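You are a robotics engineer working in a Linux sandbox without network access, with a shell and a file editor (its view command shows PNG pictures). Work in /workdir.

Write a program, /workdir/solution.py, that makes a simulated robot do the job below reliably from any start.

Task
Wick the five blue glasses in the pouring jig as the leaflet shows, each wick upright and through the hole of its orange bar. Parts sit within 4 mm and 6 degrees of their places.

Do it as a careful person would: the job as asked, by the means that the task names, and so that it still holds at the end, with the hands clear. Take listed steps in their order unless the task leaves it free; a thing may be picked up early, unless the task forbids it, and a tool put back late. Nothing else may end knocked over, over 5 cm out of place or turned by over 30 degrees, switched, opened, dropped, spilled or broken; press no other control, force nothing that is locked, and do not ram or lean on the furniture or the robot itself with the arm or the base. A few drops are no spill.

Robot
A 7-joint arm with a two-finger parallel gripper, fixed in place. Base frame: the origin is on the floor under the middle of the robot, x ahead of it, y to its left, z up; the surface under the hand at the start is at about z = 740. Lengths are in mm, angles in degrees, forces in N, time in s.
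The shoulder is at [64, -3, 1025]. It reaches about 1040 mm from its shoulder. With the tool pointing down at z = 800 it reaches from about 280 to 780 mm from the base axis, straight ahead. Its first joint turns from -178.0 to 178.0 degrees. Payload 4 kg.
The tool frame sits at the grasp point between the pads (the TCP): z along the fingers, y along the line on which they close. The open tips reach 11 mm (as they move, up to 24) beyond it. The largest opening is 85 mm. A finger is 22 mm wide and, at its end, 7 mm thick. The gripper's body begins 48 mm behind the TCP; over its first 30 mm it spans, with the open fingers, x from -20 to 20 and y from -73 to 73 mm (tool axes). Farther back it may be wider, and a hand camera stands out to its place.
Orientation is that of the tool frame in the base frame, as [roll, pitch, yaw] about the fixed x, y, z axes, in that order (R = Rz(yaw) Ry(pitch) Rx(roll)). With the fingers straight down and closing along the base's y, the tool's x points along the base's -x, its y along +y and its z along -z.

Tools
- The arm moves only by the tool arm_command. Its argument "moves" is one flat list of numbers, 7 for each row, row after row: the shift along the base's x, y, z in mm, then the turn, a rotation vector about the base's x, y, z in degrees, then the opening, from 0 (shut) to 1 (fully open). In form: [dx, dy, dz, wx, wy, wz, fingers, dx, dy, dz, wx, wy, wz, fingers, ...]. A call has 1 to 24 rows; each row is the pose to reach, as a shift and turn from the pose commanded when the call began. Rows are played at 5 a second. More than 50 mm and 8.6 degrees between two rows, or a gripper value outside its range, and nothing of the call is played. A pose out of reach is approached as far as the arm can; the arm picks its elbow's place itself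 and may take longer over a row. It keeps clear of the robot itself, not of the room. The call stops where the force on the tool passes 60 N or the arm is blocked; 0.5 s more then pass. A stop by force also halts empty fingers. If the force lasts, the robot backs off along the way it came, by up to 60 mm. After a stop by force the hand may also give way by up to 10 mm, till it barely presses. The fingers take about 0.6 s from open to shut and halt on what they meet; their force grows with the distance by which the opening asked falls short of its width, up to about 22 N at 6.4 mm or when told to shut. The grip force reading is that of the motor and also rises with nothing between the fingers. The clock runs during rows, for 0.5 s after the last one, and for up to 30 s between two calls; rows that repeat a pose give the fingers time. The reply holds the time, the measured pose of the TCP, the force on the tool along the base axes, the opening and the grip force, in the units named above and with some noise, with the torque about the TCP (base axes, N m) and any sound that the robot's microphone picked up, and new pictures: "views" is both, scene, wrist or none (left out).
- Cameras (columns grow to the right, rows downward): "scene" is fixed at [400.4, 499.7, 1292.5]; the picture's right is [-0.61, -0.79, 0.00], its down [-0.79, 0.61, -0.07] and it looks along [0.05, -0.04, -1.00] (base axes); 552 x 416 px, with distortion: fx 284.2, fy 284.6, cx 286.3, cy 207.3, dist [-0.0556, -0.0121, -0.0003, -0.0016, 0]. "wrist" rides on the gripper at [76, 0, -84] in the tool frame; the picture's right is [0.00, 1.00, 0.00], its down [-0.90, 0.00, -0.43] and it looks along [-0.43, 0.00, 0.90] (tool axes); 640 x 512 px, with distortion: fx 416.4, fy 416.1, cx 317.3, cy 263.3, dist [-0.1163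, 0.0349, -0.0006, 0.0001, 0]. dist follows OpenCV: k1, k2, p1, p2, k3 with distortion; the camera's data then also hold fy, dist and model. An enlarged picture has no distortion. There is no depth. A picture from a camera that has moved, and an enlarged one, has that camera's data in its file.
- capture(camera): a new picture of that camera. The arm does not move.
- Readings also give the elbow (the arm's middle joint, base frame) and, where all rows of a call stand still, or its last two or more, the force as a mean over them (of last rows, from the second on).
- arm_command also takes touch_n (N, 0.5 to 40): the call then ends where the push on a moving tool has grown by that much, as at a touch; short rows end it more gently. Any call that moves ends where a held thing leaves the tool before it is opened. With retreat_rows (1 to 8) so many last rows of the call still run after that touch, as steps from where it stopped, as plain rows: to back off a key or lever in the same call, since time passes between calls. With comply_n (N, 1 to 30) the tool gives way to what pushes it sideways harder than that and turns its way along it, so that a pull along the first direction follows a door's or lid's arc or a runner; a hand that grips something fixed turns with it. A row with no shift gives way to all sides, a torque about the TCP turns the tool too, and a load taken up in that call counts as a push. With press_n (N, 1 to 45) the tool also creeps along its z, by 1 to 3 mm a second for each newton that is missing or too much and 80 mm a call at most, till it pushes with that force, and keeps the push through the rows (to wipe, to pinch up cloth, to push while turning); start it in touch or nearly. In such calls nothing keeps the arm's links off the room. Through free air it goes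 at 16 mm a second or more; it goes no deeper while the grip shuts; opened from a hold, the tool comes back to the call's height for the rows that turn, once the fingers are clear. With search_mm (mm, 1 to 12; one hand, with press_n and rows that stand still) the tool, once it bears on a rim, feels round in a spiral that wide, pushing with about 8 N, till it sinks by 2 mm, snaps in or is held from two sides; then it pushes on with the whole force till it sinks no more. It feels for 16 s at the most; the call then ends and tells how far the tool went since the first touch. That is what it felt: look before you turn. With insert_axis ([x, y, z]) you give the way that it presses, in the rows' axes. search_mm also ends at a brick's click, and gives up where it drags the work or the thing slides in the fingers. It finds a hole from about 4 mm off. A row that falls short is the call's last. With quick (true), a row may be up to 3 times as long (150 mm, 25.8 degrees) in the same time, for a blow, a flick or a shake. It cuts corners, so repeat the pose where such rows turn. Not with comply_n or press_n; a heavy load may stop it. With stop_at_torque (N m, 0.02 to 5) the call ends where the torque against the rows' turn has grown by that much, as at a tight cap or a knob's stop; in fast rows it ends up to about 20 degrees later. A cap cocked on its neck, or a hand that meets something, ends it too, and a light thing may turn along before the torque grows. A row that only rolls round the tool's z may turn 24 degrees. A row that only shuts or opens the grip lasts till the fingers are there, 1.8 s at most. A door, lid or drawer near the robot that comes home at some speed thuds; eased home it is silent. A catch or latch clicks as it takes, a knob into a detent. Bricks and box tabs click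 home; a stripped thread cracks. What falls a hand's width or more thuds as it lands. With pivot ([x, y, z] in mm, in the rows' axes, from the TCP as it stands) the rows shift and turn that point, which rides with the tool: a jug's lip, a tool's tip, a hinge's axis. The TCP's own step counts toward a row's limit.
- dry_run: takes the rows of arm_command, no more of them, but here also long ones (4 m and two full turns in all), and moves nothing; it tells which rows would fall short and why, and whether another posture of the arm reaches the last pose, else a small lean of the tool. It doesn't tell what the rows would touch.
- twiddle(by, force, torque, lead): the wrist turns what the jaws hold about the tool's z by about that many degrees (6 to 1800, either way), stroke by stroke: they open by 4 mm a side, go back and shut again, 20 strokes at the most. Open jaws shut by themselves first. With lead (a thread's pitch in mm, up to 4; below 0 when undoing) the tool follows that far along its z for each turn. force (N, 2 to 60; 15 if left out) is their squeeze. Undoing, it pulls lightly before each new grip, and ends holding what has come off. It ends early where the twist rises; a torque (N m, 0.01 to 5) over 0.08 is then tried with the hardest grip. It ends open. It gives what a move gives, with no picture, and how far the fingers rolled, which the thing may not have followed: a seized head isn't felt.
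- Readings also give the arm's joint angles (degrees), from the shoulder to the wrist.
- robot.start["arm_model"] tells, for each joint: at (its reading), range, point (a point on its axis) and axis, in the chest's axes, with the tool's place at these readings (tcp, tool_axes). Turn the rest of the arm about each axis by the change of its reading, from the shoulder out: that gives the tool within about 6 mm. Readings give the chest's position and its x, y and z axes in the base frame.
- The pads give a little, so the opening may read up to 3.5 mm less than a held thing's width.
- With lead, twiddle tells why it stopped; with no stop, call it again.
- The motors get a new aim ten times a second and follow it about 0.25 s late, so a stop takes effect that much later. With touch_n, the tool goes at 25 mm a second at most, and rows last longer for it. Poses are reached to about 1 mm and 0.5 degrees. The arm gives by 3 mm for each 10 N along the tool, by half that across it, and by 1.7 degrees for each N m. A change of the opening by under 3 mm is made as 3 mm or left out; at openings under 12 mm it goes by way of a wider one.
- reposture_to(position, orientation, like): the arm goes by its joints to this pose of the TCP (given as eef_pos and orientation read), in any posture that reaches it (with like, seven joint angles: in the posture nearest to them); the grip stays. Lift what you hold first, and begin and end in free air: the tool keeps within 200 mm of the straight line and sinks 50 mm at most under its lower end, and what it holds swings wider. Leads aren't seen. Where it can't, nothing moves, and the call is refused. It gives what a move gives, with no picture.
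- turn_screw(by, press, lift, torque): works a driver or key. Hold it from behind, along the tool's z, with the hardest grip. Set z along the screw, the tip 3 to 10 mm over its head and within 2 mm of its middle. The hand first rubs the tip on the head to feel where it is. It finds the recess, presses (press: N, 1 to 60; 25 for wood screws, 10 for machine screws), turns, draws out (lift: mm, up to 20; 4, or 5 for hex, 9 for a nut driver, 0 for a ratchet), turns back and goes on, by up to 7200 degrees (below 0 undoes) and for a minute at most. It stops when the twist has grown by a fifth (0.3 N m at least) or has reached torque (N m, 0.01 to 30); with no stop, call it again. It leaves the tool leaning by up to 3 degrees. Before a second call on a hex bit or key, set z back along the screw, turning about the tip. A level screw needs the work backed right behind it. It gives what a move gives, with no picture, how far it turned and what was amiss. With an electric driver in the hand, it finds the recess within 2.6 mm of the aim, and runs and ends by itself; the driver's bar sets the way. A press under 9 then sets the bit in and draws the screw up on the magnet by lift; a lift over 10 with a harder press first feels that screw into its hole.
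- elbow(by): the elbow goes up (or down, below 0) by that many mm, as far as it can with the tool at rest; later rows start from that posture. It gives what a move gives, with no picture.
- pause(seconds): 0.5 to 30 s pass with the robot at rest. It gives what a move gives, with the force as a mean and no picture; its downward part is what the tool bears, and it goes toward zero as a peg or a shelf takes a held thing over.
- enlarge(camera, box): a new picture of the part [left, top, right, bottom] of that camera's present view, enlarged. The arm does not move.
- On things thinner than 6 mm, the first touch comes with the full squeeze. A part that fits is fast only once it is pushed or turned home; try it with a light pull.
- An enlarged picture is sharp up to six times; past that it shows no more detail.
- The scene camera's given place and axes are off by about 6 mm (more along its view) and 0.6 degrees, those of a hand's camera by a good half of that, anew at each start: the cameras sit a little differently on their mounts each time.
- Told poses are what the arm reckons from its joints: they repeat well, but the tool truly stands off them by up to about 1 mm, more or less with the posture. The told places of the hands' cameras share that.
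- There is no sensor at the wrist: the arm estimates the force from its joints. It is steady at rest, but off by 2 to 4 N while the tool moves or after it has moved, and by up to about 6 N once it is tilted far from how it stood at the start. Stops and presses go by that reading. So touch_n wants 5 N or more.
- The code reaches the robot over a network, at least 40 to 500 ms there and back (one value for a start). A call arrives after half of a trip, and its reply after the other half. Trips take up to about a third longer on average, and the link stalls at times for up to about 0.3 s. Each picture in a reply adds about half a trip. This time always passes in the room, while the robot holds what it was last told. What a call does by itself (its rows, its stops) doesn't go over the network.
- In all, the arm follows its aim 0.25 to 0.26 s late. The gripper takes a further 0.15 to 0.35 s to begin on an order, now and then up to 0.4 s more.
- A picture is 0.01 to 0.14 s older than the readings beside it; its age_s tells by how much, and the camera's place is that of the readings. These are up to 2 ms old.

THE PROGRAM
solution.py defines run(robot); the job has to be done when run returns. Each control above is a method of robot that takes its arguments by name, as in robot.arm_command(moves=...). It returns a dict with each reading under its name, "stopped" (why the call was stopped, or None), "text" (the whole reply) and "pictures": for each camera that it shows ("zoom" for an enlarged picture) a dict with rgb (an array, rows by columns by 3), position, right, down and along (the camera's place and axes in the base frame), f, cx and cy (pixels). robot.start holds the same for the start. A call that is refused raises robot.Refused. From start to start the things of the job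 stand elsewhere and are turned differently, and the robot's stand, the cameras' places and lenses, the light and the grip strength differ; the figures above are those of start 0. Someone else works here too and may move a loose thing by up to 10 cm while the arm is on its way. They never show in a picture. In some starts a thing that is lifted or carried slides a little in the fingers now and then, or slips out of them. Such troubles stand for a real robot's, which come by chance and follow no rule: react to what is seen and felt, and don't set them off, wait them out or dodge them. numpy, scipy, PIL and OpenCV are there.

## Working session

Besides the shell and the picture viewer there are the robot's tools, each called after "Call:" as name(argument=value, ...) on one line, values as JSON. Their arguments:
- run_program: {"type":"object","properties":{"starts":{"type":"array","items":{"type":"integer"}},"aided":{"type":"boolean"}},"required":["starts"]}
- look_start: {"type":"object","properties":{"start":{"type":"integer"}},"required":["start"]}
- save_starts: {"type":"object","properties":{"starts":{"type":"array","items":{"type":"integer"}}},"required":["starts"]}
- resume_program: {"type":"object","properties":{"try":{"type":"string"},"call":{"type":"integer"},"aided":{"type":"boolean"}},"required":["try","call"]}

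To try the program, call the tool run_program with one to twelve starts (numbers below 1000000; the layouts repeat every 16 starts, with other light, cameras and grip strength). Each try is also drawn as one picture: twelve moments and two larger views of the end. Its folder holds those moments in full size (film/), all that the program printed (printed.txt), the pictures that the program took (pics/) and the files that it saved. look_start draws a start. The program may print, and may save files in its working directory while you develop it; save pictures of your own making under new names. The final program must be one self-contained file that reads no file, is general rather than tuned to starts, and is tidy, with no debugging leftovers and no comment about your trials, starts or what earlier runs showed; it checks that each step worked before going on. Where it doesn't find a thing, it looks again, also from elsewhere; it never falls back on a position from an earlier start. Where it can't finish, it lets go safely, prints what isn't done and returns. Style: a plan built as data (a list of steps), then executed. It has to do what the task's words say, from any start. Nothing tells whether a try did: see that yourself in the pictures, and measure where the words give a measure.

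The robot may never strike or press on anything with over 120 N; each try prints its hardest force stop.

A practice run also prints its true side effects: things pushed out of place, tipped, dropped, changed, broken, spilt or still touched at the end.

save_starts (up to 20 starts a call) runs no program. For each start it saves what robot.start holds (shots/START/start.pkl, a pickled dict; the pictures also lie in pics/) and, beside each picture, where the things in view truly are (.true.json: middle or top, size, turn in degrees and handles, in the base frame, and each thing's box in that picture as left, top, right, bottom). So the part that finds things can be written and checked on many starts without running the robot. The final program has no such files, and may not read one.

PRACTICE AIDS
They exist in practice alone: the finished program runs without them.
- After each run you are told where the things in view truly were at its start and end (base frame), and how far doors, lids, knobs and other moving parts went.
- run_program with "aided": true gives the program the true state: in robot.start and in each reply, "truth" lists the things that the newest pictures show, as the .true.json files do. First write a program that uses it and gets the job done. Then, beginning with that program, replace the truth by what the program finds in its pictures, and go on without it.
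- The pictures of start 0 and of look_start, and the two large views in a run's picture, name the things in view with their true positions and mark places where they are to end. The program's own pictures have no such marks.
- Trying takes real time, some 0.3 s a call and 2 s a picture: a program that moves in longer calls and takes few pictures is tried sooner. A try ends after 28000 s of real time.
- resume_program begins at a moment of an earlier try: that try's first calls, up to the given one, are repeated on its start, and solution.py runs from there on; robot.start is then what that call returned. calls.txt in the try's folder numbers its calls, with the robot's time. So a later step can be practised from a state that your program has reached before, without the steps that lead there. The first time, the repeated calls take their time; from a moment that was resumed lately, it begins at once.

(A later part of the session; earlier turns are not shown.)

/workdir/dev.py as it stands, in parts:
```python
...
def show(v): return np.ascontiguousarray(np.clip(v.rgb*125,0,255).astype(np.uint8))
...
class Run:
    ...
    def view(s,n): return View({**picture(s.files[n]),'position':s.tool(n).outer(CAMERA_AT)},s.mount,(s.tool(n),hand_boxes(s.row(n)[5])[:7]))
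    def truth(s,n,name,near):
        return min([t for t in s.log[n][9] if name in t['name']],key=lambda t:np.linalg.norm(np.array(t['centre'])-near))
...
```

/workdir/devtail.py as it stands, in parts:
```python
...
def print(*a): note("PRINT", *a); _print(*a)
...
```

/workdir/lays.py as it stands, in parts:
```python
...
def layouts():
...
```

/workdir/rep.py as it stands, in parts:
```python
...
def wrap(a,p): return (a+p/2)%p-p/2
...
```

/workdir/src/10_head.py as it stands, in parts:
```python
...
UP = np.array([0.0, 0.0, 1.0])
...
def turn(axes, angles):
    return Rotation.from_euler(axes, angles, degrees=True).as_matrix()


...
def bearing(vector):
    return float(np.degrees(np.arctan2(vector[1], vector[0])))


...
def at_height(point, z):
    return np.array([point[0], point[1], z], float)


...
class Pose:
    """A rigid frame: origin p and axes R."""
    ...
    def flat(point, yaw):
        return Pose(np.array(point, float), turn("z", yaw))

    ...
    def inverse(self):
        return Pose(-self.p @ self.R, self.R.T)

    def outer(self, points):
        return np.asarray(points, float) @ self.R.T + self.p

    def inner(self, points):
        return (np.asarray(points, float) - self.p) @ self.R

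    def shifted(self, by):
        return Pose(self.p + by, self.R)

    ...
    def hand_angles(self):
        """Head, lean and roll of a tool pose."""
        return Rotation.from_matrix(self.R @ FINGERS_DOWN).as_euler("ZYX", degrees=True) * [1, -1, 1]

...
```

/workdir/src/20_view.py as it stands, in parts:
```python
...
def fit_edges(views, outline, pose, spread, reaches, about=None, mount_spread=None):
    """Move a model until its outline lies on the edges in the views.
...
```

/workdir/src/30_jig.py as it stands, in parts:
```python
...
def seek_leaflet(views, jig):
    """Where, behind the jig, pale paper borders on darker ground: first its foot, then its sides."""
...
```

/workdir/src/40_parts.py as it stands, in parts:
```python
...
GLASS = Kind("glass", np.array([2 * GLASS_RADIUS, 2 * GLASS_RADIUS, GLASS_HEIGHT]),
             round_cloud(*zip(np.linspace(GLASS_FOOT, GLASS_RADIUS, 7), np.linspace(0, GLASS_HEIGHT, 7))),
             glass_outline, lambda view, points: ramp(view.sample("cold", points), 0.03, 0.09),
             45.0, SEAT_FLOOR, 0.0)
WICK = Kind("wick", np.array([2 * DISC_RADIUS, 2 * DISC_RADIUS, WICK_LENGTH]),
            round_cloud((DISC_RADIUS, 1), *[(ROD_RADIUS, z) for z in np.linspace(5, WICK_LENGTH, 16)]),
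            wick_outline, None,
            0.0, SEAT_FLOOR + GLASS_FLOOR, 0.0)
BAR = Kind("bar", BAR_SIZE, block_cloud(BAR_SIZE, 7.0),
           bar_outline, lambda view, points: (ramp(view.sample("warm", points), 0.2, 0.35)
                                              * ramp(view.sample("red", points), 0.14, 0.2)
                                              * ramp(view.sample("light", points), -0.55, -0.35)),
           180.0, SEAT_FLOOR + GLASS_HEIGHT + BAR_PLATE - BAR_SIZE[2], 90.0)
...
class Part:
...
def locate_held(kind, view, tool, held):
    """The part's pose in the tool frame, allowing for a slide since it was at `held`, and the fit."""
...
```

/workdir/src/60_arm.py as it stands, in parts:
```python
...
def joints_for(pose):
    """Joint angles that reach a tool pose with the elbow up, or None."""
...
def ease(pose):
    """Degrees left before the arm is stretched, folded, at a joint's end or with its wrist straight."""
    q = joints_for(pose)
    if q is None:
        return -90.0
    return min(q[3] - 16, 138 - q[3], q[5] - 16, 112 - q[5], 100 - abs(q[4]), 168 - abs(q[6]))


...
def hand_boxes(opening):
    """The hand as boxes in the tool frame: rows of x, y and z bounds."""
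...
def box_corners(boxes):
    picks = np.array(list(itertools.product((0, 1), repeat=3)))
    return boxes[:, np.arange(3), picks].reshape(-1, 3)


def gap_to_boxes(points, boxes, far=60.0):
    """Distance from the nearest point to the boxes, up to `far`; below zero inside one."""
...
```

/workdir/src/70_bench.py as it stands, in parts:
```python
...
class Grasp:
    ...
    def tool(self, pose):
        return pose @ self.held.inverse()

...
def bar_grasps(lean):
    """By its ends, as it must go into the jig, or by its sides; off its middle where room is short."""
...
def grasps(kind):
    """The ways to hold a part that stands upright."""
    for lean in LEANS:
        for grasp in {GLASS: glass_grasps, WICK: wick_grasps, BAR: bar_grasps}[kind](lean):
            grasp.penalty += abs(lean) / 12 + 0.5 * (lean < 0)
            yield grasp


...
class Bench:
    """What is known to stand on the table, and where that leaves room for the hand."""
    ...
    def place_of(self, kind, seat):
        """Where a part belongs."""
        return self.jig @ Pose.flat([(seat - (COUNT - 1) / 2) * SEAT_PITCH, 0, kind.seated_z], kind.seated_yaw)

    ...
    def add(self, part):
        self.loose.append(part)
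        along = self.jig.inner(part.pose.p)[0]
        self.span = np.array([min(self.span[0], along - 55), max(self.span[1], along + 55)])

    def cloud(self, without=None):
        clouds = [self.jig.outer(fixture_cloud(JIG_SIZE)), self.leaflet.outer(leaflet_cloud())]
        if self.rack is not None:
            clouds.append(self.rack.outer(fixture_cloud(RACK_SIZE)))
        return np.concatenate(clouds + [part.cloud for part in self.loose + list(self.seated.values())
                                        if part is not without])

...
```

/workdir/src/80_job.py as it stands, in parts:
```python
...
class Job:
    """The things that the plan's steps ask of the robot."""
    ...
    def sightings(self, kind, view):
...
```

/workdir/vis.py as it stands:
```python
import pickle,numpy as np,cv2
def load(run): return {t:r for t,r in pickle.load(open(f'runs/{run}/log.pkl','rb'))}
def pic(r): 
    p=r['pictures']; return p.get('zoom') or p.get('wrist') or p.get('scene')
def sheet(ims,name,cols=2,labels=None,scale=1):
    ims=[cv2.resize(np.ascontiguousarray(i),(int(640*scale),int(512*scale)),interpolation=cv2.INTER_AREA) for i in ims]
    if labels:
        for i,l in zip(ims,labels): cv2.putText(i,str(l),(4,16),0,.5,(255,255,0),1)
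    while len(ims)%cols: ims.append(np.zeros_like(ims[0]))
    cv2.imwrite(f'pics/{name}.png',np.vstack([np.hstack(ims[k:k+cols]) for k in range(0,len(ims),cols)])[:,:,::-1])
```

```bash
cd /workdir && cat > plansim.py <<'E'
from lays import *
import sys,time
def true_benches():
    out={}
    for s,T in sorted(layouts().items()):
        W=[t for t in T if 'long wick' in t['name']]; yaw=W[0]['yaw']; c=np.mean([t['centre'] for t in W],0)
        jig=Pose.flat(at_height(c,740)-turn('z',yaw)@[300,-30,0],yaw)
        lf=[t for t in T if 'leaflet' in t['name']]
        leaf=jig.inverse()@(Pose.flat(at_height(lf[0]['centre'],740),lf[0]['yaw'])@Pose.flat([0,-72.5,0],0)) if lf else Pose.flat([0,70,0],0)
        parts=[(k.name,jig.inverse()@Pose.flat(at_height(t['centre'],t['centre'][2]//1*0+(744 if k is WICK else 740)),t['yaw']+90*(k is BAR))) for k,n in((GLASS,'flower glass'),(WICK,'long wick'),(BAR,'centring bar')) for t in T if n in t['name']]
        out[s]=(jig,leaf,parts)
    return out
K={k.name:k for k in(GLASS,WICK,BAR)}
def bench_of(jig,leaf,parts):
    b=Bench(jig,jig@leaf); b.rack=jig@Pose.flat([300,-30,0],90)
    for n,p in parts: b.add(Part(K[n],jig@p))
    return b
if __name__=='__main__':
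    B=true_benches()
    for s,(jig,leaf,parts) in B.items():
        st=pickle.load(open(f'shots/{s}/start.pkl','rb'))
        print(s,jig.p[:2].round(),'hand',jig.inner(st['eef_pos']).round(),'brg %d'%(bearing(jig.p)-bearing(st['eef_pos'])),'leaf',leaf.p[:2].round(),round(leaf.yaw),'bars',' '.join('%d,%d,%d'%(*p.p[:2],wrap(p.yaw,180)) for n,p in parts if n=='bar'))
    jig,leaf,parts=B[6]; b=bench_of(jig,leaf,[(n,p) for n,p in parts if n=='bar' and p.p[0]<-150 and p.p[1]>-70])
    for k in (GLASS,WICK,BAR):
        for q in range(5):
            if (k,q)!=(BAR,0): b.seated[k,q]=Part(k,b.place_of(k,q))
    part=b.loose[0]; cloud=b.cloud(part); rows=[]
    for g in grasps(BAR):
        t=g.tool(part.pose); bx=hand_boxes(g.opening)
        rows.append((min(gap_to_boxes(t.shifted(r*UP).inner(cloud),bx,25) for r in np.linspace(0,70,6)),min(ease(t),ease(t.shifted(70*UP))),g.width,*t.hand_angles()[:2],t.outer(box_corners(bx))[:,2].min()))
    print(np.array(sorted(rows,key=lambda r:-r[0])[:10]))
E
python plansim.py
```

```text
0 [491. 379.] hand [ -87. -155.  242.] brg -8 leaf [ 4. 66.] -6 bars -279,50,-80 -137,-155,-63 174,-126,68 19,-63,-16 383,-26,40
1 [597. 202.] hand [-369. -114.  292.] brg -37 leaf [10. 64.] -7 bars -359,-82,2 -307,125,58 -57,-154,79 65,-85,-21 167,-74,1
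2 [491. 379.] hand [  69. -111.  295.] brg 9 leaf [-11.  81.] -2 bars -177,-117,-1 26,-103,-51 158,-121,-64 283,-188,10 249,79,76
3 [597. 273.] hand [-432. -202.  246.] brg -46 leaf [-50.  77.] -3 bars -354,-43,-27 216,-136,-69 -64,-99,-36 227,108,-66 210,-31,55
4 [456. 343.] hand [ -25. -149.  288.] brg 0 leaf [-0. 83.] 0 bars -181,-178,34 185,-133,86 207,-58,5 241,22,-48 -37,-96,-46
5 [ 615. -130.] hand [-336. -149.  249.] brg -35 leaf [27. 58.] 0 bars -156,-105,-78 -73,-84,-32 42,-90,-24 69,-174,-54 209,-117,-47
6 [562. 237.] hand [ -31. -150.  282.] brg 3 leaf [-14.  64.] 3 bars -167,-58,-1 0,-77,-53 130,-100,40 -145,-140,54 374,-107,-68
7 [527. 414.] hand [-378. -323.  261.] brg -47 leaf [-53.  52.] 0 bars -108,-110,-50 190,-110,-26 -224,-87,-67 66,-95,-71 368,-110,-75
8 [562. 379.] hand [ -14. -134.  286.] brg 1 leaf [34. 52.] 0 bars -37,-150,19 -145,-92,63 -56,-74,-32 66,-90,-39 346,150,81
9 [633. 237.] hand [-183. -130.  344.] brg -13 leaf [25. 79.] 3 bars -293,162,19 -126,-81,76 -181,-157,-81 -16,-145,80 208,-100,-78
10 [527. 343.] hand [  29. -220.  273.] brg 10 leaf [ 0. 83.] 0 bars 36,-91,-38 -136,-151,-1 211,-81,24 231,27,8 311,-163,23
11 [527. 343.] hand [-312. -193.  292.] brg -35 leaf [35. 55.] -2 bars -71,-174,-89 -278,-144,34 172,-163,-7 27,-93,54 372,-9,-80
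12 [527. 414.] hand [  92. -149.  275.] brg 11 leaf [ 4. 66.] -5 bars 103,-111,28 -65,-106,-60 10,-140,65 210,-136,-78 376,-153,73
13 [597. 343.] hand [-385. -349.  338.] brg -48 leaf [ 0. 70.] 0 bars -235,-13,-86 -196,-146,-78 218,-160,45 -99,-112,84 125,-78,69
14 [562. 308.] hand [-367. -164.  269.] brg -38 leaf [-2. 60.] 0 bars -283,142,15 -268,-9,-81 -22,-103,-50 83,-100,77 153,-133,79
15 [597. 272.] hand [-375. -268.  347.] brg -43 leaf [-22.  52.] 1 bars -324,-37,-76 -85,-151,-80 81,-107,81 216,-110,47 -149,-122,-84
[[  20.31  -79.25   76.     43.     50.    744.69]
 [  19.47  -79.33   76.     43.     40.    745.11]
 [  19.47  -79.33   76.   -137.    -40.    745.11]
 [  19.21  -11.31   76.   -137.    -10.    745.85]
 [  19.07  -79.21   76.     43.     30.    745.45]
 [  19.07  -79.21   76.   -137.    -30.    745.45]
 [  19.01  -77.32   76.   -137.    -20.    745.7 ]
 [  16.32  -79.26   76.     43.     50.    744.69]
 [  15.48  -79.33   76.     43.     40.    745.11]
 [  15.48  -79.33   76.   -137.    -40.    745.11]]
```

```bash
cd /workdir && cat > t22.py <<'E'
from plansim import *
B=true_benches()
st=pickle.load(open('shots/6/start.pkl','rb')); print([(j.get('range')) for j in (st['arm_model']['joints'] if 'joints' in st['arm_model'] else [])] or str(st['arm_model'])[:600])
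jig,leaf,parts=B[6]
for bars in (1,0):
    b=bench_of(jig,leaf,[(n,p) for n,p in parts if n=='bar' and p.p[0]<-150 and p.p[1]>-70])
    for k in (GLASS,WICK,BAR)[:2+bars]:
        for q in range(5):
            if (k,q)!=(BAR,0): b.seated[k,q]=Part(k,b.place_of(k,q))
    part=b.loose[0]; cloud=b.cloud(part); rows=[]
    for lean in range(-50,51,5):
      for g in bar_grasps(lean):
        t=g.tool(part.pose); bx=hand_boxes(g.opening); e=min(ease(t),ease(t.shifted(70*UP)))
        if e>-12: rows.append((min(gap_to_boxes(t.shifted(r*UP).inner(cloud),bx,25) for r in np.linspace(0,70,6)),e,g.width,*t.hand_angles()[:2],*joints_for(t)[3:]))
    print(np.array([r for r in sorted(rows,key=lambda r:-r[0]) if r[3]>0 or r[2]<50][:6]))
E
python t22.py
```

```text
{'at': [-5.56, 18.53, -37.26, 92.88, 11.6, 72.72, 146.69], 'range': [[-175.0, 175.0], [-126.0, 126.0], [-175.0, 175.0], [2.0, 145.0], [-175.0, 175.0], [-117.0, 117.0], [-175.0, 175.0]], 'point': [[60.0, 0.0, -128.4], [59.5, -5.4, 0.0], [125.4, -18.2, 199.5], [188.8, -19.3, 400.2], [350.9, 96.7, 338.8], [434.8, 153.0, 307.0], [434.2, 152.9, 139.6]], 'axis': [[0.0, 0.0, 1.0], [0.0969, 0.9953, 0.0], [-0.3163, 0.0308, -0.9482], [-0.4942, 0.8478, 0.1924], [-0.7929, -0.5303, 0.3002], [-0.5558, 0.8313, 0.0006], [0.0031, 0.0014, 1.0]], 'slides': [False, False, False, False, False, False, False], 'tcp'
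[[  3.14 -10.46  76.    43.    15.   120.58  -1.48   5.54   2.  ]
 [  2.1   -9.93  76.    43.    15.   119.82  -1.33   6.07   1.85]
 [  1.07  -9.4   76.    43.    15.   119.07  -1.21   6.6    1.73]
 [  0.03  -8.87  76.    43.    15.   118.31  -1.11   7.13   1.62]
 [ -1.    -8.34  76.    43.    15.   117.55  -1.03   7.66   1.53]
 [ -4.27  38.69  24.   133.   -50.    89.24  46.76  68.34  29.1 ]]
[[  3.14 -10.46  76.    43.    15.   120.58  -1.48   5.54   2.  ]
 [  2.1   -9.93  76.    43.    15.   119.82  -1.33   6.07   1.85]
 [  1.07  -9.4   76.    43.    15.   119.07  -1.21   6.6    1.73]
 [  0.03  -8.87  76.    43.    15.   118.31  -1.11   7.13   1.62]
 [ -1.    -8.34  76.    43.    15.   117.55  -1.03   7.66   1.53]
 [ -4.27  38.69  24.   133.   -50.    89.24  46.76  68.34  29.1 ]]
```

```bash
cd /workdir && cat > t23.py <<'E'
from dev import *
r=Run('012_start23'); jig=Pose.flat([527,414,740],-45); V=[r.view(k) for k in sorted(r.files) if k<16]
job=Job.__new__(Job); job.bench=b=Bench(jig,seek_leaflet(V,jig)[0])
for i,v in enumerate(V): print(i,[(jig.inner(p.p)[:2].round().tolist(),round(s,2)) for p,s in job.sightings(GLASS,v)])
ims=[show(V[2])]
for name,n in (('012_start20',26),('012_start24',103),('012_start17',44),('012_start25',111),('012_start20',66)):
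    r=Run(name); 
    if n not in r.files: n=min(k for k in r.files if k>=n and r.log[k][1]=='enlarge')
    ims.append(show(r.view(n)))
sheet(ims,'a',3,scale=.66)
E
python t23.py; grep -h "inspect glass" runs/01[12]*/notes.txt | sed 's/.*glass \[//; s/|.*//' | awk '{printf "%.1f\n", sqrt($1*$1+$2*$2)}' | sort -n | tr '\n' ' '
```

```text
0 [([-319.0, -151.0], 0.33), ([-299.0, -41.0], 0.54), ([-299.0, 21.0], 0.33)]
1 []
2 [([-346.0, -168.0], 0.89), ([-300.0, -40.0], 0.84), ([-325.0, 36.0], 0.82), ([-341.0, 161.0], 0.68)]
3 []
4 []
0.1 0.3 0.4 0.4 0.4 0.4 0.4 0.4 0.5 0.6 0.7 0.7 0.7 0.9 0.9 1.0 1.0 1.0 1.0 1.1 1.1 1.2 1.2 1.2 1.2 1.2 1.3 1.3 1.3 1.3 1.3 1.3 1.4 1.4 1.4 1.4 1.5 1.5 1.6 1.6 1.6 1.6 1.7 1.7 1.7 1.7 1.8 1.8 1.9 1.9 1.9 1.9 1.9 1.9 2.0 2.0 2.1 2.1 2.2 2.2 2.3 2.4 2.9 2.9 3.6 
```

View /workdir/pics/a.png

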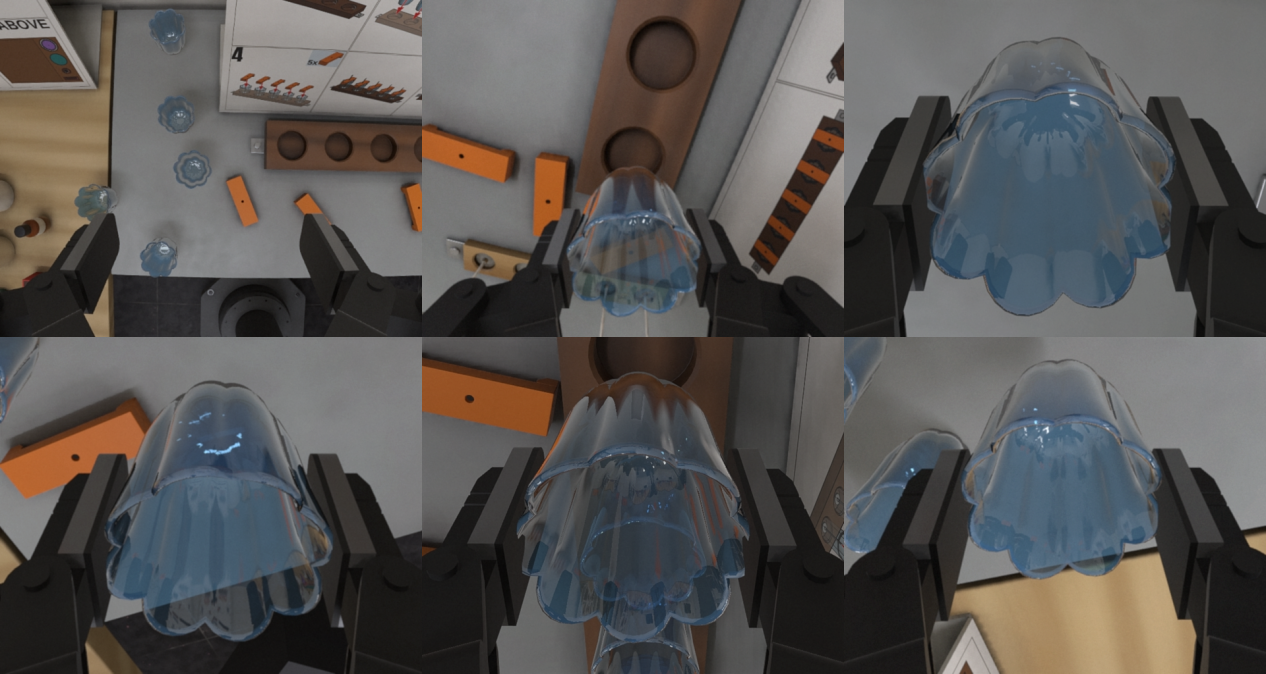

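```bash
cd /workdir && grep -E "^#(7|8|9|10|11)[0-9] " runs/012_start23/notes.txt | cut -c1-110 | head -12
```

```text
#71 t153 sight glass [323.4 668.6 740.0|0.0 -0.0 27.0] 1.00
#74 t161 grip glass [323.6 668.7 792.0|179.8 -10.0 41.9] 49.20
#77 t163 held glass [-1.5 -0.5 -0.7|-0.2 1.2 -0.1] 0.95 [321.8 667.2 808.9|-0.3 1.1 26.8] 49.20
#81 t170 held glass [0.0 1.3 0.3|1.0 -0.0 -0.1] 0.94 [525.1 413.6 816.2|0.9 -0.1 89.7] 49.20
#84 t177 put glass [526.1 414.2 745.5|-0.0 0.2 89.9] -0.68
#89 t185 inspect glass [-0.4 -0.0 0.0|0.0 -0.0 44.8] 0.98 [0.0 0.0 7.0|0.0 0.0 0.0] 0.00
#93 t192 sight glass [-49.1 729.3 740.0|0.0 -0.0 28.7] 0.32
#111 t247 sight glass [152.4 661.1 740.0|0.0 -0.0 -2.2] 0.97
#114 t254 grip glass [152.4 660.6 792.8|179.9 -0.2 42.9] 48.50
#117 t257 held glass [-1.1 -0.8 -1.2|-0.7 1.1 -0.3] 0.90 [151.6 659.5 808.3|-0.6 0.9 -2.4] 48.50
```

```bash
cd /workdir && cat > t24.py <<'E'
from dev import *
import re,sys
def P(m): a=np.array(list(map(float,re.split('[ |]',m)))); return Pose(a[:3],turn('xyz',a[3:]))
KK={k.name:k for k in(GLASS,WICK,BAR)}
def fit(kind,view,tool,pose,spread,reaches=[2.0,1.2,0.8]):
    p,s=fit_edges([view],kind.outline,pose,spread,reaches,about=tool); return tool.inverse()@p,s
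def variant(margin):
    def f(kind,view,tool,held):
        free=locate_held(kind,view,tool,held)
        if margin is None: return free
        tight=fit(kind,view,tool,tool@held,[0.3,0.3,0.3,0.05,0.05,5 if kind is GLASS else 0.3])
        return tight if tight[1]>=free[1]-margin else free
    return f
res={}
for d in sorted(glob.glob('runs/012_*')):
    r=Run(os.path.basename(d)); state=None
    for l in open(d+'/notes.txt'):
        w=l.split()
        if len(w)>3 and w[2]=='grip': state=None
        if len(w)>3 and w[2]=='held':
            n=int(w[0][1:]); kind=KK[w[3]]; M=re.findall(r'\[([-\d. |]+)\]',l); tool=r.tool(n); v=r.view(n)
            first=state is None
            if first: state={m:tool.inverse()@P(M[1])@P(M[0]).inverse() for m in (None,0.03,0.07,0.12)}
            t=r.truth(n,w[3],tool.p)
            for m in state:
                h,s=variant(m)(kind,v,tool,state[m])
                if s>0.8: state[m]=h
                q=tool@state[m]; c=q.outer(kind.size[2]/2*UP)-t['centre']
                res.setdefault((w[3],m),[]).append((first,np.hypot(*c[:2]),c[2],abs(q.tilt-t['tilt']),d[-2:],n,t['tilt']))
for k,v in res.items():
    a=np.array([x[:4] for x in v],float); a=a[a[:,0]==0]
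    print(k,'xy',np.percentile(a[:,1],[50,90,100]),'|z|',np.percentile(abs(a[:,2]),[50,90,100]),'tilt',np.percentile(a[:,3],[50,90,100]),[(x[4],x[5],x[6],round(x[3],1)) for x in v if x[3]>2.2 and not x[0]])
E
time python t24.py | cut -c1-260
```

```text
('glass', None) xy [0.73 1.45 2.4 ] |z| [0.87 1.48 2.33] tilt [0.61 1.14 1.65] []
('glass', 0.03) xy [0.8  1.57 2.42] |z| [0.36 0.99 1.89] tilt [0.3  0.7  3.75] [('20', 70, 4, 3.7)]
('glass', 0.07) xy [0.73 1.43 2.42] |z| [0.34 0.86 1.89] tilt [0.3  0.57 3.75] [('20', 70, 4, 3.7)]
('glass', 0.12) xy [0.72 1.43 2.42] |z| [0.33 0.86 1.89] tilt [0.3  0.56 3.75] [('20', 70, 4, 3.7)]
('wick', None) xy [0.83 1.84 3.85] |z| [0.46 1.55 3.31] tilt [0.53 1.47 2.85] [('17', 217, 0, 2.9), ('22', 213, 0, 2.7), ('23', 248, 0, 2.7)]
('wick', 0.03) xy [0.64 1.34 1.95] |z| [0.35 0.88 4.54] tilt [0.37 0.64 0.76] []
('wick', 0.07) xy [0.64 1.31 1.89] |z| [0.35 0.88 4.54] tilt [0.36 0.6  0.75] []
('wick', 0.12) xy [0.64 1.31 1.89] |z| [0.35 0.82 1.58] tilt [0.37 0.6  0.75] []
('bar', None) xy [0.71 1.23 1.55] |z| [1.37 2.14 2.35] tilt [0.43 0.84 1.64] []
('bar', 0.03) xy [0.65 1.25 1.53] |z| [1.22 1.89 2.11] tilt [0.38 0.67 2.8 ] [('18', 323, 3, 2.8), ('24', 317, 3, 2.4)]
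('bar', 0.07) xy [0.65 1.25 1.53] |z| [1.22 1.89 2.11] tilt [0.36 0.66 2.8 ] [('18', 323, 3, 2.8), ('24', 317, 3, 2.4)]
('bar', 0.12) xy [0.65 1.25 1.53] |z| [1.22 1.89 2.11] tilt [0.36 0.66 2.8 ] [('18', 323, 3, 2.8), ('24', 317, 3, 2.4)]
real	3m58.112s
user	3m53.009s
sys	0m0.269s
```

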